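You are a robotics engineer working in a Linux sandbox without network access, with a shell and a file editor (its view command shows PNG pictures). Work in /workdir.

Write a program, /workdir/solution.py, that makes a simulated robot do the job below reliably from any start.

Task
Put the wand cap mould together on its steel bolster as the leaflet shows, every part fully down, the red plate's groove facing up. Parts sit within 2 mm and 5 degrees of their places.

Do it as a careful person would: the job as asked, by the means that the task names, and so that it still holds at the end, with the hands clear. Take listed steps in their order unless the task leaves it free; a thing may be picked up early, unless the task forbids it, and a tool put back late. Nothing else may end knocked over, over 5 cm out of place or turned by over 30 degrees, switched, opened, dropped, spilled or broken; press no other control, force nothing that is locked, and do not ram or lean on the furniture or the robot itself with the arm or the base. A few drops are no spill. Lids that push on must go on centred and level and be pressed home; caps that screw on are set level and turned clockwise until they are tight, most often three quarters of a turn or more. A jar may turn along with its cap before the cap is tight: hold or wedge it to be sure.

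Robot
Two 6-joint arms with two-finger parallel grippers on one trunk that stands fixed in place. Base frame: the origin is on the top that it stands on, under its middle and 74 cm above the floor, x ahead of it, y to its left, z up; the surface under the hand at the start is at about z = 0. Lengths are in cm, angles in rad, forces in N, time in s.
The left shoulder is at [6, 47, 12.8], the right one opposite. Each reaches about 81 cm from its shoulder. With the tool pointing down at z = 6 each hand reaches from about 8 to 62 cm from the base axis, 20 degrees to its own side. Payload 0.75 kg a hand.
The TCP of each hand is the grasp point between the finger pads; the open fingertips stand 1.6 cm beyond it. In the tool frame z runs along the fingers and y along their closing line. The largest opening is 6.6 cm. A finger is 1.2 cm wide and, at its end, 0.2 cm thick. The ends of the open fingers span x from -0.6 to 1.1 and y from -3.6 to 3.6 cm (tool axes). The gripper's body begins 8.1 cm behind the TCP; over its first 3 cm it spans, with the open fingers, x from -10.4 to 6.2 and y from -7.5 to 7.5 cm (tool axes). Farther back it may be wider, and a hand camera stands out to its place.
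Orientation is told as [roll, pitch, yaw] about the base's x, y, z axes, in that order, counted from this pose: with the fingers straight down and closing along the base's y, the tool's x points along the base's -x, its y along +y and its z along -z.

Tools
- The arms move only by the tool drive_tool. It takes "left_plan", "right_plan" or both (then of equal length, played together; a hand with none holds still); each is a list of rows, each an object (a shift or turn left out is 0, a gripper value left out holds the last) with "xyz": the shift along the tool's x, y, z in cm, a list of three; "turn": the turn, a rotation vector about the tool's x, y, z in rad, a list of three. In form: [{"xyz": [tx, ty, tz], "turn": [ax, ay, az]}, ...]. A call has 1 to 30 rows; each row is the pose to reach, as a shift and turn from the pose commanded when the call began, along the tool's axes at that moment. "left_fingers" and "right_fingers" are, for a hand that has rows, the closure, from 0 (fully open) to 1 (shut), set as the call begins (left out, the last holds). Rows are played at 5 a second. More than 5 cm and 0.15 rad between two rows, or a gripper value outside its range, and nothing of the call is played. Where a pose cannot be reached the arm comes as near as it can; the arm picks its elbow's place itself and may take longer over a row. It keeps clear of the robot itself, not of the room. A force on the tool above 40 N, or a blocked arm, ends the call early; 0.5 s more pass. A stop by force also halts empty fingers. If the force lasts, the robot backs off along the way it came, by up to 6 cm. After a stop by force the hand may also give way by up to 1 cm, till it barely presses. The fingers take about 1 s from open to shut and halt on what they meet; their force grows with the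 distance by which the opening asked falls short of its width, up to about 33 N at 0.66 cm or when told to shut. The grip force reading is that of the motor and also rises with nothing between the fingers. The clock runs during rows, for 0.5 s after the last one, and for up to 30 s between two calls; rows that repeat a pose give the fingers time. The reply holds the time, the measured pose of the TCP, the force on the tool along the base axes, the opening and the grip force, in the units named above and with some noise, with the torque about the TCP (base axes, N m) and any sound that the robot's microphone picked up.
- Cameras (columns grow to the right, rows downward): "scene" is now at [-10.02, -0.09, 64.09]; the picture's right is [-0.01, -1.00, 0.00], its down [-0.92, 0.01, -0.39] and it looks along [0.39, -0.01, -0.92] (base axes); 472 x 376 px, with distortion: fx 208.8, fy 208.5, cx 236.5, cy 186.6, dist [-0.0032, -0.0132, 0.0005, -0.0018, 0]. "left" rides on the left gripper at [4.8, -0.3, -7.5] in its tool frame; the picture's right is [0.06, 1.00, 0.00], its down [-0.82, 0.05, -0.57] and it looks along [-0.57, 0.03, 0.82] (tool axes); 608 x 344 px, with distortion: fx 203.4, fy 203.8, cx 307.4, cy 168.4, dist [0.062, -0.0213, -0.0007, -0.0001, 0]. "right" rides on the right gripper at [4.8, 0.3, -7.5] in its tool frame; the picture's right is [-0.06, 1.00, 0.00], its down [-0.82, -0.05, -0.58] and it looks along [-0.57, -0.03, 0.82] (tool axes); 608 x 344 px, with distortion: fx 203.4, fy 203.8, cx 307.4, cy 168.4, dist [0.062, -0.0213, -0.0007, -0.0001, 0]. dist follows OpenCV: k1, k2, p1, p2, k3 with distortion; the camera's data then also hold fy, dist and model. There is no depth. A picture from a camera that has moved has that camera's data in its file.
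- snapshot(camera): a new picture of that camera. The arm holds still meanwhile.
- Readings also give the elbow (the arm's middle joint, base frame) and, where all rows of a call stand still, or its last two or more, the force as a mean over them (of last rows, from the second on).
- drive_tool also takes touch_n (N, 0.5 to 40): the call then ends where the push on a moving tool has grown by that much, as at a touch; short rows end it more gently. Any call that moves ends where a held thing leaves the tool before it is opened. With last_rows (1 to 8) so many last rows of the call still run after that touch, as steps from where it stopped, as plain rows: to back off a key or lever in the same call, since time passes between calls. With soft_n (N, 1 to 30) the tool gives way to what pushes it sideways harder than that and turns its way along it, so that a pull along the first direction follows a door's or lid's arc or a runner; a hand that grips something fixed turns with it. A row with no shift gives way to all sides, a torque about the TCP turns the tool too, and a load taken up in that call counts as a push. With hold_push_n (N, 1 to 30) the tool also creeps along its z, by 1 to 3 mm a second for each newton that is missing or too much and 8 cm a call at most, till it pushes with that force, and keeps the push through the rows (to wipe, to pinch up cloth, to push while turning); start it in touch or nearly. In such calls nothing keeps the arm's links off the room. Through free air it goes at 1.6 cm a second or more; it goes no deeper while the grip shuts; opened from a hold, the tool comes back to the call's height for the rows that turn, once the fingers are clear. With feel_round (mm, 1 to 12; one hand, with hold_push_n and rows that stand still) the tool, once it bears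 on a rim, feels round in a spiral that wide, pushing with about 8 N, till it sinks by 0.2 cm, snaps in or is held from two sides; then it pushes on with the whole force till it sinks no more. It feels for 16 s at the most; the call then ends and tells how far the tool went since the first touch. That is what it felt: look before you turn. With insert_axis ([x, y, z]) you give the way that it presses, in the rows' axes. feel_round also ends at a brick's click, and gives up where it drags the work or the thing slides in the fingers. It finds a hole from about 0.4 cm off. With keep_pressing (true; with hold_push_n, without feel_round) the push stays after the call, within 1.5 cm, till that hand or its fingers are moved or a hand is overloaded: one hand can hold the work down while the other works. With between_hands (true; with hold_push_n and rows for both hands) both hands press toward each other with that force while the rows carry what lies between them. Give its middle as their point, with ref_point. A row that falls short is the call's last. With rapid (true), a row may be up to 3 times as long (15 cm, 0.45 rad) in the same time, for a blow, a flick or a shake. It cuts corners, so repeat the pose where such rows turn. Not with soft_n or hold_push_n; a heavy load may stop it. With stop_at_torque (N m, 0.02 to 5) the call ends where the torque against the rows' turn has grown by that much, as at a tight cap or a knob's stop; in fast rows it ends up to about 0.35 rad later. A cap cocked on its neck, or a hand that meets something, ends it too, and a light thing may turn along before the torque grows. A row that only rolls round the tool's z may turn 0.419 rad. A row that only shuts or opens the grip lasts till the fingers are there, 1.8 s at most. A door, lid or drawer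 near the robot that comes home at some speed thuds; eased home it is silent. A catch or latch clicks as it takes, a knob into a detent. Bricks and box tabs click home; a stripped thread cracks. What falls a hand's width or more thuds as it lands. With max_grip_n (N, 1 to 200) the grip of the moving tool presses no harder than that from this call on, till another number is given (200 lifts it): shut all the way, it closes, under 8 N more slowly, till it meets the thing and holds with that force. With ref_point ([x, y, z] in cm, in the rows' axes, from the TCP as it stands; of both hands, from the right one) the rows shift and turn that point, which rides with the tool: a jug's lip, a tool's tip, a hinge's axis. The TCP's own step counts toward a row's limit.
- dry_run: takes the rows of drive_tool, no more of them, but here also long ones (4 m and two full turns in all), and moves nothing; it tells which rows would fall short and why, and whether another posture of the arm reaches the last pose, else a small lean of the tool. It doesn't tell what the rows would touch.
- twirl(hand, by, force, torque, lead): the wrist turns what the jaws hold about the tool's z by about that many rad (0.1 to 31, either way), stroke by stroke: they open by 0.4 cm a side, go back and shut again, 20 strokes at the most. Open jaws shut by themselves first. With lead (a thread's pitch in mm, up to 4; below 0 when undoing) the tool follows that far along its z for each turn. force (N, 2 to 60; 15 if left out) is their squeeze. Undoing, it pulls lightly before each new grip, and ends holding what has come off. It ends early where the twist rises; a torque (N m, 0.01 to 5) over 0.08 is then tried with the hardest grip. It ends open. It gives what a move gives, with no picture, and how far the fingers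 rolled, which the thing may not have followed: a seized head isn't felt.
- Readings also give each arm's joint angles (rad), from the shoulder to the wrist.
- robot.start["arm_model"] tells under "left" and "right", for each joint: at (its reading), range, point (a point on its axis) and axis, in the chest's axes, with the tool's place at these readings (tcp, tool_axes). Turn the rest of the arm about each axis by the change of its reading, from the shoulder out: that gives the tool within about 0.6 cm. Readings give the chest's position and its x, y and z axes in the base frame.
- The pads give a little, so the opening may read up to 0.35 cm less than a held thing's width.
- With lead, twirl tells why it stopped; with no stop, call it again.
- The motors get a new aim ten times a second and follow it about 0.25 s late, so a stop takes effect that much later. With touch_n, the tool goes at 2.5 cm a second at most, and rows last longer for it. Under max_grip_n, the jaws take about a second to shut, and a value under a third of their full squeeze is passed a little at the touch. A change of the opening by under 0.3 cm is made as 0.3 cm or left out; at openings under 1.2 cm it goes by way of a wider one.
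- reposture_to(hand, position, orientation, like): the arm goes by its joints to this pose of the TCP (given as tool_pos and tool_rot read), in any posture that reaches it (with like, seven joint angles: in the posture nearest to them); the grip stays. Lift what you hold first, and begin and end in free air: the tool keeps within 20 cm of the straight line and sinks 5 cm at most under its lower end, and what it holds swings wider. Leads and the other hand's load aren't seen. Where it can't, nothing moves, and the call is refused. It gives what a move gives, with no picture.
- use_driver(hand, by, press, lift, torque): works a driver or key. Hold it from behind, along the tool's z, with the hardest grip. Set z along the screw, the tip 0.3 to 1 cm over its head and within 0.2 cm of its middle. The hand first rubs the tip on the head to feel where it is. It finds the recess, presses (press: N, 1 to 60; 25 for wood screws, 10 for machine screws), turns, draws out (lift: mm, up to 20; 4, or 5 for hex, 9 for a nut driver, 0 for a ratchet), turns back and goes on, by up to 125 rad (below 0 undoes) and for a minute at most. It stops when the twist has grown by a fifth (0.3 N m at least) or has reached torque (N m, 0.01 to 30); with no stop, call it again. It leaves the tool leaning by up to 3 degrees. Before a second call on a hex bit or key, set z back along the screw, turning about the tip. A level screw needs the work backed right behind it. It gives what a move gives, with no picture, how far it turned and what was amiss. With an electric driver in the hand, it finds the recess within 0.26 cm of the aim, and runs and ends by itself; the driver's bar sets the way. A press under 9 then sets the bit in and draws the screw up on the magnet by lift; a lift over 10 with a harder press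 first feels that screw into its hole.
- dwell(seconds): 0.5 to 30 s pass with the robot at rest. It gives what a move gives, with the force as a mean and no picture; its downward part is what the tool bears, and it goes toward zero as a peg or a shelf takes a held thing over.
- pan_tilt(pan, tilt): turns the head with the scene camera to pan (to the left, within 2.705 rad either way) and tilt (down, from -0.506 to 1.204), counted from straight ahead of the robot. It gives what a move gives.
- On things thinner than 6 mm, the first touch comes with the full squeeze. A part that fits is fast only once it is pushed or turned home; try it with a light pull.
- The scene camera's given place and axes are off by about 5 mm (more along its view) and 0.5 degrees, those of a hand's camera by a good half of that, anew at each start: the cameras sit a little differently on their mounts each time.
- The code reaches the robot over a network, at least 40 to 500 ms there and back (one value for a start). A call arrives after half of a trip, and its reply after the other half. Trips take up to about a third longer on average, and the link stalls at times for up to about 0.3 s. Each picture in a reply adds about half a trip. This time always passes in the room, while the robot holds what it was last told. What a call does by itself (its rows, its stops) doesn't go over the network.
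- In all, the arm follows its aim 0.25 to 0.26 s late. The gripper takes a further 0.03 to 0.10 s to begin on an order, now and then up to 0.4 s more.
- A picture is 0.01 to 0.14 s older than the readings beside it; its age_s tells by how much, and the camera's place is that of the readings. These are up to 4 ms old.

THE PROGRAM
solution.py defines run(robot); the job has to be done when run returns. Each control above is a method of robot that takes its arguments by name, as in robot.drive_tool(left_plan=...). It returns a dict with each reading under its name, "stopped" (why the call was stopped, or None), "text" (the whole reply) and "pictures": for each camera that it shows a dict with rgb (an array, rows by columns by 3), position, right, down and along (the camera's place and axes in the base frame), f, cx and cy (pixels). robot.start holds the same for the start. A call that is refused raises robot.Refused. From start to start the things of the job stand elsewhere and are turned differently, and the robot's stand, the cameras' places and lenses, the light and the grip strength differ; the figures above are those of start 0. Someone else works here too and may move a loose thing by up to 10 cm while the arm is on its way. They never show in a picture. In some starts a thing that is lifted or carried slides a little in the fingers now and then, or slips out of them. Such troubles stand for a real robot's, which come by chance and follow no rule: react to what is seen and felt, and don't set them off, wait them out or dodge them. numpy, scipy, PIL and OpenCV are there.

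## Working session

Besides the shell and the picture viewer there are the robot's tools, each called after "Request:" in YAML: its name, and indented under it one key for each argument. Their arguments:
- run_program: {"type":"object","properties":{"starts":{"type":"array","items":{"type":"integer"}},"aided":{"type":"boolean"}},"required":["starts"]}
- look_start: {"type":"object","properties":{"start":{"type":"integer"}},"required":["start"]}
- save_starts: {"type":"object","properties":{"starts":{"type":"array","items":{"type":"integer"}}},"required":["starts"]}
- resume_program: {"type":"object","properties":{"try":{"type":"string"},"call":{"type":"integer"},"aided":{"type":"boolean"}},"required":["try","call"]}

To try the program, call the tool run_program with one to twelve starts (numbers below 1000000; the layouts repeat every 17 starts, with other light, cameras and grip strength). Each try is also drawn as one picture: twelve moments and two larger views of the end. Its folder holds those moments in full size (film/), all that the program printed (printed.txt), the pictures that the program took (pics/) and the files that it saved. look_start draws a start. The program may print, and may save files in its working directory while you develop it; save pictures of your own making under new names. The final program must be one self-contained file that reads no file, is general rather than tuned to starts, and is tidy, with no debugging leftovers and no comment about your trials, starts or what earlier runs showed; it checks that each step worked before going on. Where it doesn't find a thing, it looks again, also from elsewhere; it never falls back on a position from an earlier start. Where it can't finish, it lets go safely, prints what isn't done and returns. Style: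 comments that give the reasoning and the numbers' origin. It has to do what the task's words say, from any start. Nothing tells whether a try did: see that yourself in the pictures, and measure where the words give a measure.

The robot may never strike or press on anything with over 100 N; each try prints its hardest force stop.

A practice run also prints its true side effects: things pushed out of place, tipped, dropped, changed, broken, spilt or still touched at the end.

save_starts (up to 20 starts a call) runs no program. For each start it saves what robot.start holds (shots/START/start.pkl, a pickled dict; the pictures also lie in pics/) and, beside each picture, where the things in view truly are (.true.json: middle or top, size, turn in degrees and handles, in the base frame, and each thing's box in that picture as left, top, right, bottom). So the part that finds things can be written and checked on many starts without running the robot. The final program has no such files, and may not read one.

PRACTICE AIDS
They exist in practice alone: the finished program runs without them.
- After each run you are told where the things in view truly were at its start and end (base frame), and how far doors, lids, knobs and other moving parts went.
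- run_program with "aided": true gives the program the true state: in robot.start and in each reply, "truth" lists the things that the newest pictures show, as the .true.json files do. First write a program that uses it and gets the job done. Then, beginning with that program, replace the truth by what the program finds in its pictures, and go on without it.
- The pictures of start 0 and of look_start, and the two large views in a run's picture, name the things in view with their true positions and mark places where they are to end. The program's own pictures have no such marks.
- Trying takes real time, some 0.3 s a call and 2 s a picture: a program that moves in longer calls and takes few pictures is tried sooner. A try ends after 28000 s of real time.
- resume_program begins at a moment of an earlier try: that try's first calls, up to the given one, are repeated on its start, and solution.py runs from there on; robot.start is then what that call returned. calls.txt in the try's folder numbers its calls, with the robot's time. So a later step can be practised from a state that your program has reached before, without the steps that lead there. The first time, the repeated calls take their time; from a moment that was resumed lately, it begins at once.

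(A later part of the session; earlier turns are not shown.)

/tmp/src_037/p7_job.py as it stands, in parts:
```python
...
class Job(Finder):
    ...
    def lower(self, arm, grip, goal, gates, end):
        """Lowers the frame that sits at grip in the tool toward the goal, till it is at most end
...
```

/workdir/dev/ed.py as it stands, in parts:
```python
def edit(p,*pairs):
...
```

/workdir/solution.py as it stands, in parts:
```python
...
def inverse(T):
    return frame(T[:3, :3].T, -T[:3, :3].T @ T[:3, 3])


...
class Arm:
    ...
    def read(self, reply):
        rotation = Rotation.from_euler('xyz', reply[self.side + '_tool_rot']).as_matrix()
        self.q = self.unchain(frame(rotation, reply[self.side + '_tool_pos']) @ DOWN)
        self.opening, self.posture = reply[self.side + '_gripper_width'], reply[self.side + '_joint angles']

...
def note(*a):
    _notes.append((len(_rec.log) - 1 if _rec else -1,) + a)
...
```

```bash
cd /workdir; sed -n 331,621p src/p7_job.py
```

```text
            if leeway(q) > 0.02 and clearance(self.hand_points(arm, q, arm.opening, arm.grip, arm.held.shape), bodies) > 1.5:
                view, carried = arm.preview(q), arm.carried(q)
                stack, others = self.landmarks(view, carried)
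                clutter = view.silhouette(bodies)[view.silhouette(carried)].mean()
                shown = min(150, len(view.edges(stack, self.bolster.pose, others)))
                way = math.hypot(along, across) + 0.3 * length((tool - arm.tool())[:2, 3])
                options.append((0.04 * way + (4 * clutter - shown / 400 if arm.held.shape.round else clutter - shown / 50), tool))
        return min(options, key=lambda option: option[0])[1] if options else hover

    def aim_at(self, arm, view):
        """The mould's pose in a picture that is taken past the held part."""
        mould = self.see_mould(view, arm.carried())
        if mould is None:
            self.bolster.sure = False
            raise Trouble('the mould is not where it was')
        return mould

    def insert(self, arm, seat):
        """Brings the held part over its seat and lowers it in.  After two misses it tries beside."""
        shape, thing, gates, up = seat.shape, arm.held, seat.gates, shift(z=seat.rise)
        for offset in [(0, 0), (0, 0), (0.13, 0), (-0.13, 0), (0, 0.13), (0, -0.13)]:
            put = self.puts(arm, thing, arm.grip, self.place_of(seat), seat.rise, 0.0)
            if put is None:
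                break
            place = inverse(self.bolster.pose) @ put[1]
            self.travel(arm, self.lookout(arm, up @ put[1] @ inverse(arm.grip)))
            view = arm.look()
            arm.grip = self.see_grip(arm, view)
            mould = self.aim_at(arm, view)
            self.travel(arm, up @ mould @ place @ inverse(arm.grip))
            if shape.round:         # unlike a plate, it leaves the mould in sight from here
                mould = self.aim_at(arm, arm.look())
            goal = shift(*offset) @ mould @ place
            tips = moved(goal @ inverse(arm.grip), FINGER_TIP[:2])[:, 2].min()
            end = max(0.1, goal[2, 3] + shape.sunk + 0.3 - tips)
            height = self.lower(arm, arm.grip, goal, gates, end)
            # The hand also gets down if a caught part swings away in the fingers.
            sits = inverse(goal) @ arm.tool() @ self.see_grip(arm, arm.look())
            note('lowered', shape.name, height, end, gates, sits)
            straight = height < max(gates[-1] - 0.9, end + 0.3) and tilt_of(sits) < (15 if shape.round else 7) * DEG
            # A cocked ring jams on the sprue bush and would lift it out, so it is left to be pressed.
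            if straight or shape is RING and height < gates[-1] - 0.55:
                self.let_go(arm, self.place_of(seat))
                if shape is BUSH:       # it is too light to settle by itself between pillar and plate
                    self.press(arm, seat, thing)
                return
            arm.jolted = True
            arm.move(up @ goal @ inverse(arm.grip), 0.5, free=False)
        self.set_aside(arm)
        raise Trouble(f'the {shape.name} did not go in, and was put down to be gripped anew')

    def press(self, arm, seat, thing):
        """Presses the part home with the fingertips: astride the pillar on a bush, apart on a
        plate's higher end, and shut on the ring's higher side or on the top of the others."""
        shape, sits = seat.shape, inverse(self.place_of(seat)) @ thing.pose
        opening = 1.4 if shape is BUSH else 0.0 if shape.round else 3.4
        spot = -1.9 * unit(sits[:2, 2]) * (shape is RING) if shape.round else np.array([math.copysign(5.3, -sits[0, 2]), 0])
        goal = self.place_of(seat) @ shift(*spot, shape.height)
        proud = goal[2, 3] + sits[2, 3] - spot @ sits[:2, 2]
        touch = self.touches(arm, thing, [goal], opening, range(0, 360, 15 if shape.round else 180))
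        if touch is None:
            raise Trouble(f'the hand cannot get at the {shape.name} to press it')
        hold = touch[1]
        gate = max(proud, 7.8 * (shape is BUSH)) - goal[2, 3]
        self.travel(arm, shift(z=gate + 2) @ goal @ hold)
        mould = self.see_mould(arm.look())
        goal = goal if mould is None else mould @ inverse(self.bolster.pose) @ goal
        arm.set_fingers(opening)
        height = self.lower(arm, inverse(hold), goal, [gate], -0.6)
        note('pressed', shape.name, height, arm.opening)
        thing.pose = self.place_of(seat)
        self.lift_clear(arm, goal @ hold)

    def centre(self):
        """Pins and pillars keep the lower plates within 0.16 of the middle.  But the plays of the top
        plate, the sprue bush and the ring add up to more than the task allows.  So the plate and the
        ring are measured, and the ring is pushed back: ever farther, while the plate does not follow."""
        top, ring = self.seats[-3], self.seats[-1]
        for pushes in range(PUSHES + 1):
            plate_off, ring_off = self.offsets(list(itertools.islice(self.look_round(ring, True), 2)), [top, ring])
            note('offset', 'ring', np.r_[ring_off, plate_off])
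            self.astray = max(length(plate_off), length(ring_off))
            if self.astray < CENTRED + 0.01 * pushes or pushes == PUSHES:
                return
            drag = 0.5 * (1 + pushes) if length(plate_off) > CENTRED else 0.3
            self.push(ring.thing, -ring_off - drag * plate_off)
            ring.thing.pose = self.place_of(ring)

    def push(self, ring, way):
        """Moves the seated ring by that much.  The joints stick and jump by as much, so the hand
        stands still, a little beyond the goal, and one closing finger does the pushing."""
        distance, heading, options = min(length(way), 0.55), unit(way), []
        for arm, side, lean in itertools.product(self.arms, (-90, 90), (8, -4, 20, -15)):
            hold = hand_hold(RING, math.atan2(way[1], way[0]) + side * DEG, lean * DEG)
            hold = shift(*heading * min(distance + 0.25, 0.6), 0.15) @ hold
            cost = self.reach_cost(arm, ring, shift(*ring.pose[:3, 3]) @ hold, OPEN, HOVER)
            if cost is not None:
                options.append((cost + abs(lean - 8) / 40 - 0.3 * self.in_the_way(arm), arm, hold))
        if not options:
            raise Trouble('the hand cannot get at the ring to centre it')
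        arm, hold = min(options, key=lambda option: option[0])[1:]
        self.travel(arm, shift(*ring.pose[:3, 3] + (0, 0, HOVER)) @ hold)
        self.relocate(arm, ring)
        self.reach_down(arm, shift(*ring.pose[:3, 3]) @ hold)
        self.relocate(arm, ring)
        tool = arm.tool()
        beyond = (moved(tool, PINCH) - moved(ring.pose, (0, 0, RING.height)))[:2] @ heading - distance
        arm.set_fingers(RING.width + 2 * max(beyond, 0))
        note('pushed', way, beyond, arm.opening, (arm.tool() - tool)[:3, 3])
        arm.set_fingers(OPEN)
        self.lift_clear(arm, tool)

    def set_down(self, arm, goal):
        put = self.puts(arm, arm.held, arm.grip, goal, HOVER, 0.0)
        if put is None:
            raise Trouble(f'the {arm.held.shape.name} cannot be set down as it is held')
        self.travel(arm, shift(z=HOVER) @ put[1] @ inverse(arm.grip))
        arm.grip = self.see_grip(arm, arm.look())
        self.lower(arm, arm.grip, put[1], [0.0], -0.4)
        self.let_go(arm, put[1])

    def rests_for(self, thing):
        """Poses in which the thing can be left on the mat: upright first, then lying."""
        shape, spots = thing.shape, self.free_spots(thing)
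        yield from (shift(x, y) for x, y in spots)
        if shape.round and shape is not RING:
            for (x, y), (attitude, foot) in itertools.product(spots[:4], shape.rests[1][::len(shape.rests[1]) // 8]):
                yield shift(x, y) @ attitude

    def set_aside(self, arm):
        """Puts the held thing on a free place of the mat."""
        for goal in self.rests_for(arm.held):
            if self.puts(arm, arm.held, arm.grip, goal, HOVER):
                return self.set_down(arm, goal)
        raise Trouble(f'there is no place to put the {arm.held.shape.name} down')

    def make_handy(self, thing):
        """Moves a part that cannot go straight to its seat: onto its foot if a grip allows that,
        else to a place where it lies so that one does, else just away from its neighbours."""
        picks, before = cache(partial(self.picks, thing)), thing.pose
        for goal in self.rests_for(thing):
            if self.transfer(thing, goal, HOVER, picks):
                thing.pose = goal
                helps = is_level(goal) or self.transfer(thing, shift(*goal[:2, 3]), HOVER)
                thing.pose = before
                if helps:
                    return self.set_down(self.pick(thing, goal, HOVER), goal)
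        if self.looked_twice and self.shove(thing):
            raise Trouble(f'the {thing.shape.name} could not be gripped as it lay, and was pushed aside')
        # Something may have been seen wrongly, so all that lies loose round it is looked for anew.
        self.looked_twice = True
        near = [other for shape in KIT for other in self.loose(shape) if length(other.middle() - thing.middle()) < 10]
        for other in sorted(near, key=lambda other: other is thing):
            self.lose(other)
        raise Trouble(f'the {thing.shape.name} cannot be gripped as it lies')

    def ways_out(self, thing):
        """Shifts that take the thing into the open without rubbing on others, the best first."""
        bodies, skin, options = self.bodies(thing) + self.screens + ROBOT, moved(thing.pose, thing.shape.skin), []
        gap = clearance(skin, bodies)
        if gap < -0.45:     # it stands in a pocket or hole, and would take the rack or the mould along
            return []
        for angle, distance in itertools.product(np.arange(16) * math.pi / 8, (3, 5, 8, 12)):
            way = distance * np.array([math.cos(angle), math.sin(angle), 0])
            rub = min(0, gap) - min(clearance(skin + point, bodies) for point in np.linspace(0, way, distance + 1))
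            room = sum(min(3, clearance(skin + way + (0, 0, rise), bodies)) for rise in (0, 2.5))
            far_out = abs(thing.middle()[0] + way[0] - 27)
            if rub < 0.9:       # a leaning part rides over low things
                cost = 5 * max(0, rub - 0.1) + 0.2 * distance + 0.05 * far_out - room - self.overview.shows_mat(skin + way).mean()
                options.append((cost, way))
        return [way for cost, way in sorted(options, key=lambda option: option[0])]

    def shove(self, thing):
        """Moves a part along the table with the shut fingertips, and says whether there was a way.
        A small part is pushed from behind.  A wide one would slide away under them, so they lean
        and hook a corner into one of its holes."""
        def spot_for(way, share):
            if wide:
                hook = min(shape.hooks, key=lambda hook: length(thing.pose[:3, :2] @ hook - unit(way)))
                return moved(thing.pose, (*hook, shape.height))
            skin = moved(thing.pose, shape.skin) - thing.middle()
            height = share * skin[:, 2].max()
            return thing.middle() + (0, 0, height) - unit(way) * (0.5 - (skin[skin[:, 2] > height] @ unit(way)).min())

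        shape, wide = thing.shape, thing.shape.width > 4
        arms = sorted(self.arms, key=lambda arm: length((arm.shoulder - thing.pose)[:2, 3]))
        for way, share, arm in itertools.product(self.ways_out(thing), (0,) if wide else (-0.2, 0.5), arms):
            spots = spot_for(way, share) + np.linspace(0, way, round(length(way) / 2) + 1)
            # The fingers' flat sides are steep enough not to ride out of a hole.
            turns = math.atan2(way[1], way[0]) / DEG + (np.array([-120, -90, -60, 60, 90, 120]) if wide else np.arange(0, 360, 45))
            touch = self.touches(arm, thing, [shift(*spot - (0, 0, 0.3)) for spot in spots], 0.0, turns,
                                 (-22, 22) if wide else (-4, -22, 22))
            if touch:
                break
        else:
            return False
        hold = touch[1]
        note('shove', shape.name, arm.side, spots[0], way, share, hold)
        self.travel(arm, shift(*spots[0] + (0, 0, HOVER)) @ hold)
        self.confirm(arm, thing)
        arm.set_fingers(0)
        self.lower(arm, inverse(hold), shift(*spot_for(way, share)), [0.0 if wide else 1.0], -0.6 if wide else 0.1)
        start = arm.tool()
        arm.move(shift(*way) @ shift(z=-wide * 4 / arm.firmness()) @ start, 0.5, free=False)
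        note('shoved', (arm.tool() - start)[:3, 3])
        thing.pose = shift(*way) @ thing.pose
        self.lift_clear(arm, arm.tool())
        self.lose(thing)
        return True

    # The steps

    def fetch(self, seat):
        """Picks up a part for the seat, and returns the arm that holds it."""
        if self.last_seen is not None or not self.loose(seat.shape):
            self.find_missing()
            self.last_seen = None
        if not self.loose(seat.shape):
            raise Trouble(f'no {seat.shape.name} is to be found')
        thing = min(self.loose(seat.shape), key=lambda t: length((t.pose - self.place_of(seat))[:2, 3]))
        for _ in range(2):
            if tilt_of(thing.pose) > 50 * DEG or not self.transfer(thing, self.place_of(seat), seat.rise):
                self.make_handy(thing)
        return self.pick(thing, self.place_of(seat), seat.rise)

    def recover(self):
        """Takes the hands out of a trouble, and finds out what they still hold."""
        for arm in filter(self.in_the_way, self.arms):
            thing = arm.held
            arm.set_fingers(0 if thing else min(OPEN, arm.opening + 0.9))       # nothing is lifted unawares
            if thing and not arm.holds():
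                self.let_go(arm, arm.tool() @ arm.grip)
                self.lose(thing)
            else:
                self.lift_clear(arm, arm.tool())
            arm.anchor()
        if not self.bolster.sure:
            self.find_mould()

    def mount(self, seat):
        """Does one step of the leaflet, and says whether it is done."""
        troubled, self.looked_twice, self.finds = False, False, []
        if not self.missing():      # else the older overview helps to find what was lost
            self.overview = None
        for spare in range(TRIES, -1, -1):
            try:
                if troubled:
                    self.recover()
                seat.thing, troubled, self.overview = None, False, self.overview or self.glance()
                arm = next((arm for arm in self.arms if arm.held), None)
                if arm is None:
                    self.check(seat)
                if seat.thing and seat.shape is RING:
                    self.centre()
                if seat.thing or not spare:
                    break
                self.insert(arm or self.fetch(seat), seat)
            except (Trouble, self.robot.Refused) as trouble:
                troubled = True
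                note('trouble', str(trouble))
                print(f'{seat.shape.name}: {trouble}')
        return seat.thing is not None

    def finish(self):
        """Leaves nothing in the hands, and takes them clear of the table."""
        self.recover()
        for arm in self.arms:
            if arm.held:
                try:
                    self.set_aside(arm)
                except Trouble:
                    self.recover()
            if arm.held:
                pose = arm.tool() @ arm.grip
                self.lower(arm, arm.grip, shift(z=-pose[2, 3]) @ pose, [0.0], -0.4)
                self.let_go(arm, arm.tool() @ arm.grip)
        self.park()

    def run(self):
        try:
            self.survey()
            all(self.mount(seat) for seat in self.seats)
            self.finish()
        except (Trouble, self.robot.Refused) as trouble:
            print(f'Stopped: {trouble}')
        undone = [seat.shape.name for seat in self.seats if not seat.thing] or ['centring the top parts'] * (self.astray > 0.2)
        print('Not done: ' + ', '.join(undone) if undone else 'The mould is assembled.')


def run(robot):
    Job(robot).run()
```

```bash
cd /workdir; python - <<'E'
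exec(open('/workdir/dev/ed.py').read())
edit('/workdir/src/p7_job.py', ("        height = self.lower(arm, inverse(hold), goal, [gate], -0.6)\n        note('pressed', shape.name, height, arm.opening)\n", "        self.lower(arm, inverse(hold), goal, [gate], -0.6)\n"))
E
python dev/build.py final; grep -n "note(" solution.py; python -m pyflakes solution.py 2>&1 | head
cat > /tmp/unused.py <<'E'
import ast,sys,re
src=open('/workdir/solution.py').read(); t=ast.parse(src)
for f in ast.walk(t):
    if isinstance(f,ast.FunctionDef):
        st={n.id for n in ast.walk(f) if isinstance(n,ast.Name) and isinstance(n.ctx,ast.Store)}
        ld={n.id for n in ast.walk(f) if isinstance(n,ast.Name) and isinstance(n.ctx,ast.Load)}
        args={a.arg for a in f.args.args}-{'self'}
        u=(st|args)-ld-{'_'}
        if u: print(f.name,f.lineno,u)
names=[n.name for n in ast.walk(t) if isinstance(n,(ast.FunctionDef,ast.ClassDef))]+[x.id for n in t.body if isinstance(n,ast.Assign) for tt in n.targets for x in ast.walk(tt) if isinstance(x,ast.Name)]
for n in names:
    if len(re.findall(r'\b'+n+r'\b',src))<2: print('unused',n)
attrs={n.attr for n in ast.walk(t) if isinstance(n,ast.Attribute) and isinstance(n.ctx,ast.Store)}-{n.attr for n in ast.walk(t) if isinstance(n,ast.Attribute) and isinstance(n.ctx,ast.Load)}
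print('attrs',attrs); print('longest',max(len(l) for l in src.splitlines()))
E
python /tmp/unused.py; cp solution.py /tmp/solution_038.py
```

```text
2153 lines
python3.13: No module named pyflakes
edges 168 {'eye'}
edges 299 {'eye'}
free_spots 1479 {'cost'}
rests_for 1987 {'foot'}
attrs set()
longest 148
```

Request:
run_program:
  starts: [99,100,101,102,103,104,105,106]

```text
start 99: the program ran to its end; ended at 1804 s after 999 calls; force stops 0; side effects: none; picture: runs/038_start99/film.png
truly, at the start (base frame, cm): mould bolster middle [30.5, 2.5, 1.2], turned -88.0 degrees; gold stripper plate middle [33.4, 36.1, 2.1], turned 0.0 degrees; silver cavity plate middle [33.5, 19.1, 2.7], turned 0.0 degrees; red runner plate middle [33.4, 44.6, 2.1], turned 0.0 degrees; blue top plate middle [33.5, 27.6, 2.3], turned 0.0 degrees; core pin middle [13.8, -1.5, 2.3], turned -139.0 degrees; core pin middle [22.6, -5.7, 2.3], turned 144.0 degrees; core pin middle [21.2, -22.8, 2.3], turned 101.0 degrees; core pin middle [22.2, -29.8, 2.3], turned -4.0 degrees; guide pillar middle [36.8, -14.5, 4.1], turned -90.0 degrees; guide bush middle [36.8, -24.9, 1.7], turned -90.0 degrees; guide pillar middle [36.8, -19.7, 4.1], turned -90.0 degrees; guide bush middle [46.1, -21.2, 1.1], turned -84.0 degrees; sprue bush middle [14.9, -30.2, 1.4], turned 41.0 degrees; locating ring middle [45.7, -34.0, 1.0], turned -106.0 degrees; core rack middle [33.8, -25.3, 0.7], turned -90.0 degrees
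truly, at the end (base frame, cm): mould bolster middle [30.5, 2.5, 1.2], turned -88.0 degrees; gold stripper plate middle [30.4, 2.5, 2.9], turned 92.0 degrees; silver cavity plate middle [30.4, 2.5, 4.5], turned 92.0 degrees; red runner plate middle [30.4, 2.4, 6.1], turned 92.0 degrees; blue top plate middle [30.4, 2.5, 7.3], turned 92.0 degrees; guide pillar middle [30.2, 9.3, 4.3], turned 77.0 degrees; guide pillar middle [30.7, -4.3, 4.3], turned -133.0 degrees; sprue bush middle [30.4, 2.5, 8.1], turned -110.0 degrees; locating ring middle [30.4, 2.5, 8.6], turned -15.0 degrees; blue hose plug middle [47.1, 50.2, 0.7], turned 180.0 degrees; black hose plug middle [47.1, -45.7, 0.7], turned 0.0 degrees; plate board middle [33.4, 31.8, 0.8], turned -90.0 degrees; blue hose plug middle [51.5, 50.2, 0.7], turned -180.0 degrees; black hose plug middle [51.5, -45.7, 0.7], turned 0.0 degrees; blue air hose middle [49.3, 39.1, 0.4]; core rack middle [33.8, -25.3, 0.7], turned -90.0 degrees
core pin: the fingers did not close on the core pin
The mould is assembled.

start 100: the program ran to its end; ended at 1686 s after 820 calls; force stops 0; side effects: none; picture: runs/038_start100/film.png
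truly, at the start (base frame, cm): mould bolster middle [29.1, 3.7, 1.2], turned -92.0 degrees; gold stripper plate middle [34.8, 36.0, 2.1], turned 0.0 degrees; silver cavity plate middle [41.3, 10.2, 2.0], turned 94.0 degrees; red runner plate middle [34.8, 44.5, 2.1], turned 0.0 degrees; blue top plate middle [34.8, 27.5, 2.3], turned 0.0 degrees; core pin middle [35.9, -44.0, 2.3], turned -177.0 degrees; core pin middle [44.1, -5.5, 2.3], turned 115.0 degrees; core pin middle [23.4, -31.6, 2.3], turned -162.0 degrees; core pin middle [15.6, -36.7, 2.3], turned -69.0 degrees; guide pillar middle [36.8, -14.5, 4.1], turned -90.0 degrees; guide bush middle [36.8, -24.9, 1.7], turned -90.0 degrees; guide pillar middle [36.8, -19.7, 4.1], turned -90.0 degrees; guide bush middle [36.5, -5.6, 1.1], turned 93.0 degrees; sprue bush middle [13.0, -30.4, 1.4], turned 130.0 degrees; locating ring middle [35.2, -37.7, 2.0], turned -166.0 degrees; plate board middle [34.8, 31.7, 0.8], turned -90.0 degrees
truly, at the end (base frame, cm): mould bolster middle [29.1, 3.7, 1.2], turned -92.0 degrees; gold stripper plate middle [29.1, 3.7, 2.9], turned 88.0 degrees; silver cavity plate middle [29.1, 3.7, 4.5], turned 88.0 degrees; red runner plate middle [29.1, 3.7, 6.1], turned 88.0 degrees; blue top plate middle [29.0, 3.7, 7.3], turned 88.0 degrees; guide pillar middle [29.3, 10.5, 4.3], turned 57.0 degrees; guide pillar middle [28.9, -3.1, 4.3], turned -148.0 degrees; sprue bush middle [29.0, 3.7, 8.1], turned -27.0 degrees; locating ring middle [29.0, 3.8, 8.6], turned -83.0 degrees; blue hose plug middle [47.1, 50.2, 0.7], turned 180.0 degrees; plate board middle [34.8, 31.7, 0.8], turned -90.0 degrees; black hose plug middle [47.1, -45.7, 0.7], turned 0.0 degrees; blue hose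 plug middle [51.5, 50.2, 0.7], turned -180.0 degrees; blue air hose middle [49.3, 39.1, 0.4]; black hose plug middle [51.5, -45.7, 0.7], turned 0.0 degrees; blue hose plug middle [55.6, 50.2, 0.7], turned 180.0 degrees
The mould is assembled.

start 101: the program ran to its end; ended at 1615 s after 888 calls; force stops 0; side effects: none; picture: runs/038_start101/film.png
truly, at the start (base frame, cm): mould bolster middle [31.8, 2.3, 1.2], turned -90.0 degrees; gold stripper plate middle [34.8, 36.0, 2.1], turned 0.0 degrees; silver cavity plate middle [42.0, 1.8, 1.1], turned -85.0 degrees; red runner plate middle [34.8, 44.5, 2.1], turned 0.0 degrees; blue top plate middle [34.8, 27.5, 2.3], turned 0.0 degrees; core pin middle [27.4, -45.7, 0.9], turned 179.0 degrees; core pin middle [23.8, 11.0, 2.3], turned 60.0 degrees; core pin middle [22.9, -22.0, 2.3], turned 148.0 degrees; core pin middle [16.6, -21.0, 2.3], turned -15.0 degrees; guide pillar middle [36.8, -14.5, 4.1], turned -90.0 degrees; guide bush middle [36.8, -24.9, 1.7], turned -90.0 degrees; guide pillar middle [36.8, -19.7, 4.1], turned -90.0 degrees; guide bush middle [44.1, -41.0, 1.1], turned 23.0 degrees; sprue bush middle [11.9, -26.7, 1.4], turned -100.0 degrees; locating ring middle [43.6, -24.8, 0.6], turned -93.0 degrees; core rack middle [33.8, -25.3, 0.7], turned -90.0 degrees
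truly, at the end (base frame, cm): mould bolster middle [31.8, 2.3, 1.2], turned -90.0 degrees; gold stripper plate middle [31.8, 2.3, 2.9], turned 90.0 degrees; silver cavity plate middle [31.8, 2.3, 4.5], turned -90.0 degrees; red runner plate middle [31.9, 2.2, 6.1], turned 90.0 degrees; blue top plate middle [31.8, 2.3, 7.3], turned 90.0 degrees; guide pillar middle [31.8, -4.5, 4.3], turned -136.0 degrees; sprue bush middle [31.8, 2.3, 8.1], turned 141.0 degrees; locating ring middle [31.8, 2.3, 8.6], turned -34.0 degrees; black hose plug middle [47.1, -45.7, 0.7], turned 0.0 degrees; blue hose plug middle [47.1, 50.2, 0.7], turned 180.0 degrees; plate board middle [34.8, 31.7, 0.8], turned -90.0 degrees; black hose plug middle [51.5, -45.7, 0.7], turned 0.0 degrees; blue hose plug middle [51.5, 50.2, 0.7], turned -180.0 degrees; core rack middle [33.8, -25.3, 0.7], turned -90.0 degrees; blue air hose middle [49.3, 39.1, 0.4]; black hose plug middle [55.6, -45.7, 0.7], turned 0.0 degrees
The mould is assembled.

start 102: the program ran to its end; ended at 1589 s after 880 calls; force stops 0; side effects: none; picture: runs/038_start102/film.png
truly, at the start (base frame, cm): mould bolster middle [32.4, 2.8, 1.2], turned -89.0 degrees; gold stripper plate middle [34.8, 36.0, 2.1], turned 0.0 degrees; silver cavity plate middle [22.6, -4.7, 1.1], turned -97.0 degrees; red runner plate middle [34.8, 44.5, 2.1], turned 0.0 degrees; blue top plate middle [34.8, 27.5, 2.3], turned 0.0 degrees; core pin middle [15.6, -8.9, 2.3], turned -10.0 degrees; core pin middle [43.0, -14.4, 2.3], turned 23.0 degrees; core pin middle [8.6, -27.7, 2.3], turned -112.0 degrees; core pin middle [18.3, -22.5, 2.3], turned -127.0 degrees; guide pillar middle [36.8, -14.5, 4.1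], turned -90.0 degrees; guide bush middle [36.8, -24.9, 1.7], turned -90.0 degrees; guide pillar middle [36.8, -19.7, 4.1], turned -90.0 degrees; guide bush middle [41.8, 3.5, 1.1], turned 3.0 degrees; sprue bush middle [24.1, -36.6, 1.4], turned -138.0 degrees; locating ring middle [37.7, -45.0, 0.6], turned -167.0 degrees; core rack middle [33.8, -25.3, 0.7], turned -90.0 degrees
truly, at the end (base frame, cm): mould bolster middle [32.4, 2.9, 1.2], turned -89.0 degrees; gold stripper plate middle [32.4, 2.8, 2.9], turned 91.0 degrees; silver cavity plate middle [32.5, 2.8, 4.5], turned -88.0 degrees; red runner plate middle [32.5, 2.8, 6.1], turned 91.0 degrees; blue top plate middle [32.5, 2.8, 7.3], turned 92.0 degrees; guide pillar middle [32.3, 9.6, 4.3], turned 61.0 degrees; guide pillar middle [32.6, -4.0, 4.3], turned 18.0 degrees; sprue bush middle [32.5, 2.9, 8.1], turned 110.0 degrees; locating ring middle [32.4, 2.9, 8.6], turned -113.0 degrees; blue hose plug middle [47.1, 50.2, 0.7], turned 180.0 degrees; black hose plug middle [47.1, -45.7, 0.7], turned 0.0 degrees; plate board middle [34.8, 31.7, 0.8], turned -90.0 degrees; blue hose plug middle [51.5, 50.2, 0.7], turned -180.0 degrees; black hose plug middle [51.5, -45.7, 0.7], turned 0.0 degrees; blue air hose middle [49.3, 39.0, 0.4]; blue hose plug middle [55.6, 50.2, 0.7], turned 180.0 degrees
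The mould is assembled.

start 103: the program ran to its end; ended at 1510 s after 833 calls; force stops 0; side effects: none; picture: runs/038_start103/film.png
truly, at the start (base frame, cm): mould bolster middle [29.3, 2.8, 1.2], turned -78.0 degrees; gold stripper plate middle [34.3, 36.2, 2.1], turned -1.0 degrees; silver cavity plate middle [34.0, 19.2, 2.7], turned -1.0 degrees; red runner plate middle [34.5, 44.7, 2.1], turned -1.0 degrees; blue top plate middle [34.2, 27.7, 2.3], turned -1.0 degrees; core pin middle [32.6, -47.4, 2.3], turned 16.0 degrees; core pin middle [40.8, 4.4, 2.3], turned 48.0 degrees; core pin middle [15.5, -34.2, 2.3], turned -44.0 degrees; core pin middle [21.1, -34.4, 2.3], turned -180.0 degrees; guide pillar middle [35.2, -13.1, 4.1], turned -89.0 degrees; guide bush middle [35.4, -23.5, 1.7], turned -89.0 degrees; guide pillar middle [35.3, -18.3, 4.1], turned -89.0 degrees; guide bush middle [42.7, -34.8, 1.1], turned -5.0 degrees; sprue bush middle [10.8, -23.9, 1.4], turned -153.0 degrees; locating ring middle [41.7, -16.1, 0.6], turned -59.0 degrees; core rack middle [32.4, -23.9, 0.7], turned -89.0 degrees
truly, at the end (base frame, cm): mould bolster middle [29.3, 2.8, 1.2], turned -78.0 degrees; gold stripper plate middle [29.3, 2.8, 2.9], turned 102.0 degrees; silver cavity plate middle [29.3, 2.8, 4.5], turned 102.0 degrees; red runner plate middle [29.3, 2.7, 6.1], turned 102.0 degrees; blue top plate middle [29.3, 2.7, 7.3], turned 102.0 degrees; guide pillar middle [27.9, 9.4, 4.3], turned 74.0 degrees; guide pillar middle [30.7, -3.9, 4.3], turned -168.0 degrees; sprue bush middle [29.3, 2.7, 8.1], turned 132.0 degrees; locating ring middle [29.3, 2.8, 8.6], turned -18.0 degrees; blue hose plug middle [47.1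, 50.2, 0.7], turned 180.0 degrees; plate board middle [34.2, 31.9, 0.8], turned -91.0 degrees; black hose plug middle [47.1, -45.7, 0.7], turned 0.0 degrees; blue hose plug middle [51.5, 50.2, 0.7], turned -180.0 degrees; black hose plug middle [51.5, -45.7, 0.7], turned 0.0 degrees; blue air hose middle [49.3, 39.1, 0.4]; blue hose plug middle [55.6, 50.2, 0.7], turned 180.0 degrees
The mould is assembled.

start 104: the program ran to its end; ended at 1682 s after 885 calls; force stops 0; side effects: none; picture: runs/038_start104/film.png
truly, at the start (base frame, cm): mould bolster middle [29.2, 1.1, 1.2], turned -87.0 degrees; gold stripper plate middle [33.3, 36.1, 2.1], turned -5.0 degrees; silver cavity plate middle [31.9, 19.2, 2.7], turned -5.0 degrees; red runner plate middle [34.0, 44.6, 2.1], turned -5.0 degrees; blue top plate middle [32.6, 27.7, 2.3], turned -5.0 degrees; core pin middle [23.8, -44.1, 2.3], turned -151.0 degrees; core pin middle [43.0, -25.9, 2.3], turned 47.0 degrees; core pin middle [21.9, -24.0, 2.3], turned 101.0 degrees; core pin middle [14.0, -23.3, 2.3], turned -28.0 degrees; guide pillar middle [36.8, -14.5, 4.1], turned -90.0 degrees; guide bush middle [36.8, -24.9, 1.7], turned -90.0 degrees; guide pillar middle [36.8, -19.7, 4.1], turned -90.0 degrees; guide bush middle [39.8, 0.8, 1.1], turned -119.0 degrees; sprue bush middle [24.5, -35.6, 1.4], turned -176.0 degrees; locating ring middle [42.8, -35.0, 0.6], turned -80.0 degrees; core rack middle [33.8, -25.3, 0.7], turned -90.0 degrees
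truly, at the end (base frame, cm): mould bolster middle [29.2, 1.1, 1.2], turned -87.0 degrees; gold stripper plate middle [29.2, 1.1, 2.9], turned 93.0 degrees; silver cavity plate middle [29.2, 1.0, 4.5], turned 93.0 degrees; red runner plate middle [29.2, 1.0, 6.1], turned 93.0 degrees; blue top plate middle [29.2, 1.0, 7.3], turned 93.0 degrees; guide pillar middle [28.9, 7.9, 4.3], turned 70.0 degrees; guide pillar middle [29.6, -5.7, 4.3], turned -25.0 degrees; sprue bush middle [29.2, 1.1, 8.1], turned 83.0 degrees; locating ring middle [29.2, 1.1, 8.6], turned -3.0 degrees; blue hose plug middle [47.1, 50.2, 0.7], turned 180.0 degrees; plate board middle [32.9, 31.9, 0.8], turned -95.0 degrees; black hose plug middle [47.1, -45.7, 0.7], turned 0.0 degrees; blue hose plug middle [51.5, 50.2, 0.7], turned -180.0 degrees; blue air hose middle [49.3, 39.1, 0.4]; black hose plug middle [51.5, -45.7, 0.7], turned 0.0 degrees; blue hose plug middle [55.6, 50.2, 0.7], turned 180.0 degrees
silver plate: the silver plate is not where it was
guide bush: the guide bush is not where it was
locating ring: the right arm was stopped: stopped in row 6 (right hand): the held thing left the tool; the commanded pose is now the measured one
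The mould is assembled.

start 105: the program ran to its end; ended at 1421 s after 865 calls; force stops 0; side effects: none; picture: runs/038_start105/film.png
truly, at the start (base frame, cm): mould bolster middle [31.1, 2.5, 1.2], turned -114.0 degrees; gold stripper plate middle [33.9, 36.1, 2.1], turned -3.0 degrees; silver cavity plate middle [33.0, 19.1, 2.7], turned -3.0 degrees; red runner plate middle [34.3, 44.6, 2.1], turned -3.0 degrees; blue top plate middle [33.4, 27.6, 2.3], turned -3.0 degrees; core pin middle [44.2, -38.1, 2.3], turned 23.0 degrees; core pin middle [54.2, -22.8, 2.3], turned 13.0 degrees; core pin middle [16.8, -33.6, 2.3], turned -94.0 degrees; core pin middle [21.4, -23.5, 2.3], turned -18.0 degrees; guide pillar middle [36.8, -14.5, 4.1], turned -90.0 degrees; guide bush middle [36.8, -24.9, 1.7], turned -90.0 degrees; guide pillar middle [36.8, -19.7, 4.1], turned -90.0 degrees; guide bush middle [44.6, -23.4, 1.1], turned 92.0 degrees; sprue bush middle [11.0, -28.6, 1.4], turned 8.0 degrees; locating ring middle [38.6, -45.9, 0.6], turned 119.0 degrees; core rack middle [33.8, -25.3, 0.7], turned -90.0 degrees
truly, at the end (base frame, cm): mould bolster middle [31.1, 2.5, 1.2], turned -114.0 degrees; gold stripper plate middle [31.1, 2.4, 2.9], turned 66.0 degrees; silver cavity plate middle [31.1, 2.4, 4.5], turned 66.0 degrees; red runner plate middle [31.1, 2.4, 6.1], turned 66.0 degrees; blue top plate middle [31.1, 2.5, 7.3], turned 66.0 degrees; guide pillar middle [33.9, 8.6, 4.3], turned 149.0 degrees; guide pillar middle [28.3, -3.8, 4.3], turned -138.0 degrees; sprue bush middle [31.1, 2.5, 8.1], turned -151.0 degrees; locating ring middle [31.1, 2.5, 8.6], turned -116.0 degrees; blue hose plug middle [47.1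, 50.2, 0.7], turned 180.0 degrees; black hose plug middle [47.1, -45.7, 0.7], turned 0.0 degrees; plate board middle [33.7, 31.9, 0.8], turned -93.0 degrees; blue hose plug middle [51.5, 50.2, 0.7], turned -180.0 degrees; black hose plug middle [51.5, -45.7, 0.7], turned 0.0 degrees; blue air hose middle [49.3, 39.0, 0.4]; core rack middle [33.8, -25.3, 0.7], turned -90.0 degrees
The mould is assembled.

start 106: the program ran to its end; ended at 1450 s after 809 calls; force stops 0; side effects: none; picture: runs/038_start106/film.png
truly, at the start (base frame, cm): mould bolster middle [26.8, -2.7, 1.2], turned -90.0 degrees; gold stripper plate middle [29.8, 31.0, 2.1], turned 0.0 degrees; silver cavity plate middle [15.3, -11.3, 1.1], turned -100.0 degrees; red runner plate middle [29.8, 39.5, 2.1], turned 0.0 degrees; blue top plate middle [29.8, 22.5, 2.3], turned 0.0 degrees; core pin middle [37.1, 0.0, 2.3], turned 38.0 degrees; core pin middle [22.0, -14.8, 2.3], turned 50.0 degrees; core pin middle [20.4, -27.7, 2.3], turned -35.0 degrees; core pin middle [5.9, -30.3, 2.3], turned -51.0 degrees; guide pillar middle [31.8, -19.5, 4.1], turned -90.0 degrees; guide bush middle [31.8, -29.9, 1.7], turned -90.0 degrees; guide pillar middle [31.8, -24.7, 4.1], turned -90.0 degrees; guide bush middle [39.8, -30.0, 1.1], turned -44.0 degrees; sprue bush middle [13.6, -30.3, 1.4], turned -179.0 degrees; locating ring middle [21.5, -48.1, 0.6], turned -41.0 degrees; mould leaflet middle [54.9, 0.2, 13.3], turned -82.0 degrees
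truly, at the end (base frame, cm): mould bolster middle [26.8, -2.7, 1.2], turned -90.0 degrees; gold stripper plate middle [26.8, -2.7, 2.9], turned 90.0 degrees; silver cavity plate middle [26.8, -2.6, 4.5], turned 90.0 degrees; red runner plate middle [26.9, -2.7, 6.1], turned 90.0 degrees; blue top plate middle [26.9, -2.7, 7.3], turned 90.0 degrees; guide pillar middle [26.9, -9.5, 4.3], turned -61.0 degrees; sprue bush middle [26.9, -2.7, 8.1], turned 98.0 degrees; locating ring middle [26.9, -2.6, 8.6], turned 153.0 degrees; black hose plug middle [42.1, -50.7, 0.7], turned 0.0 degrees; blue hose plug middle [42.1, 45.2, 0.7], turned 180.0 degrees; black hose plug middle [46.5, -50.7, 0.7], turned 0.0 degrees; blue hose plug middle [46.5, 45.2, 0.7], turned -180.0 degrees; core rack middle [28.8, -30.3, 0.7], turned -90.0 degrees; black air hose middle [44.3, -39.5, 0.4]; black hose plug middle [50.6, -50.7, 0.7], turned 0.0 degrees; blue hose plug middle [50.6, 45.2, 0.7], turned 180.0 degrees
sprue bush: the sprue bush is not where it was
The mould is assembled.
```

View /workdir/runs/038_start104/film.png

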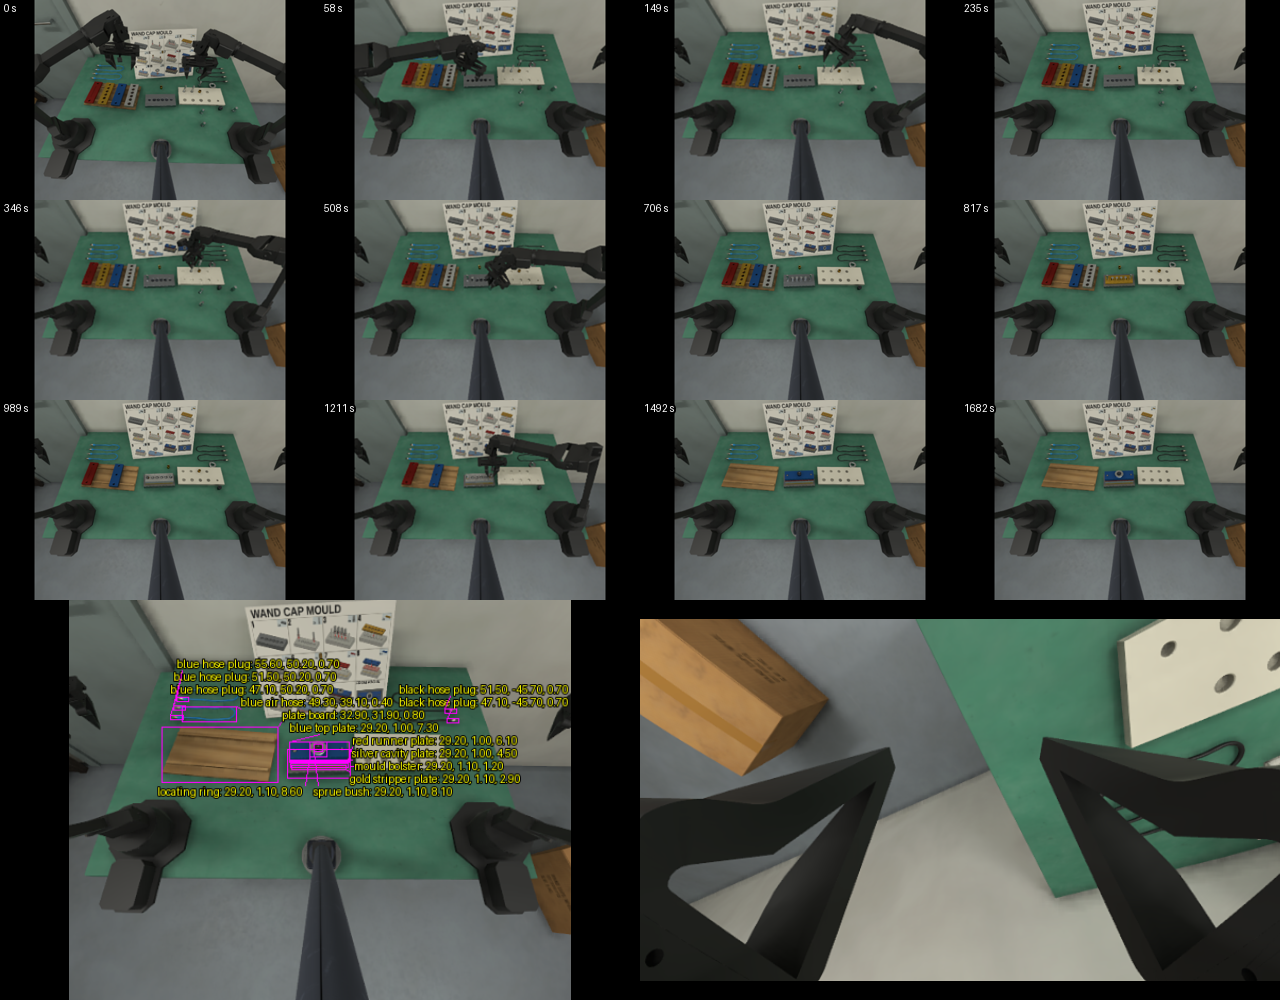

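```bash
cd /workdir; ls runs/038_start104 runs/038_start104/film | head -40; cat runs/038_start104/printed.txt; grep -n -i "left the tool\|thud" runs/038_start*/calls.txt | head; head -5 runs/038_start104/calls.txt
```

```text
runs/038_start104:
calls.txt
film
film.png
pics
printed.txt
solution.py

runs/038_start104/film:
00_0s.png
01_58s.png
02_149s.png
03_235s.png
04_346s.png
05_508s.png
06_706s.png
07_817s.png
08_989s.png
09_1211s.png
10_1492s.png
11_1682s.png
silver plate: the silver plate is not where it was
guide bush: the guide bush is not where it was
locating ring: the right arm was stopped: stopped in row 6 (right hand): the held thing left the tool; the commanded pose is now the measured one
The mould is assembled.
1 1.1 s reposture_to
2 2.0 s reposture_to
3 2.3 s dry_run
4 7.4 s drive_tool
5 9.0 s drive_tool
```

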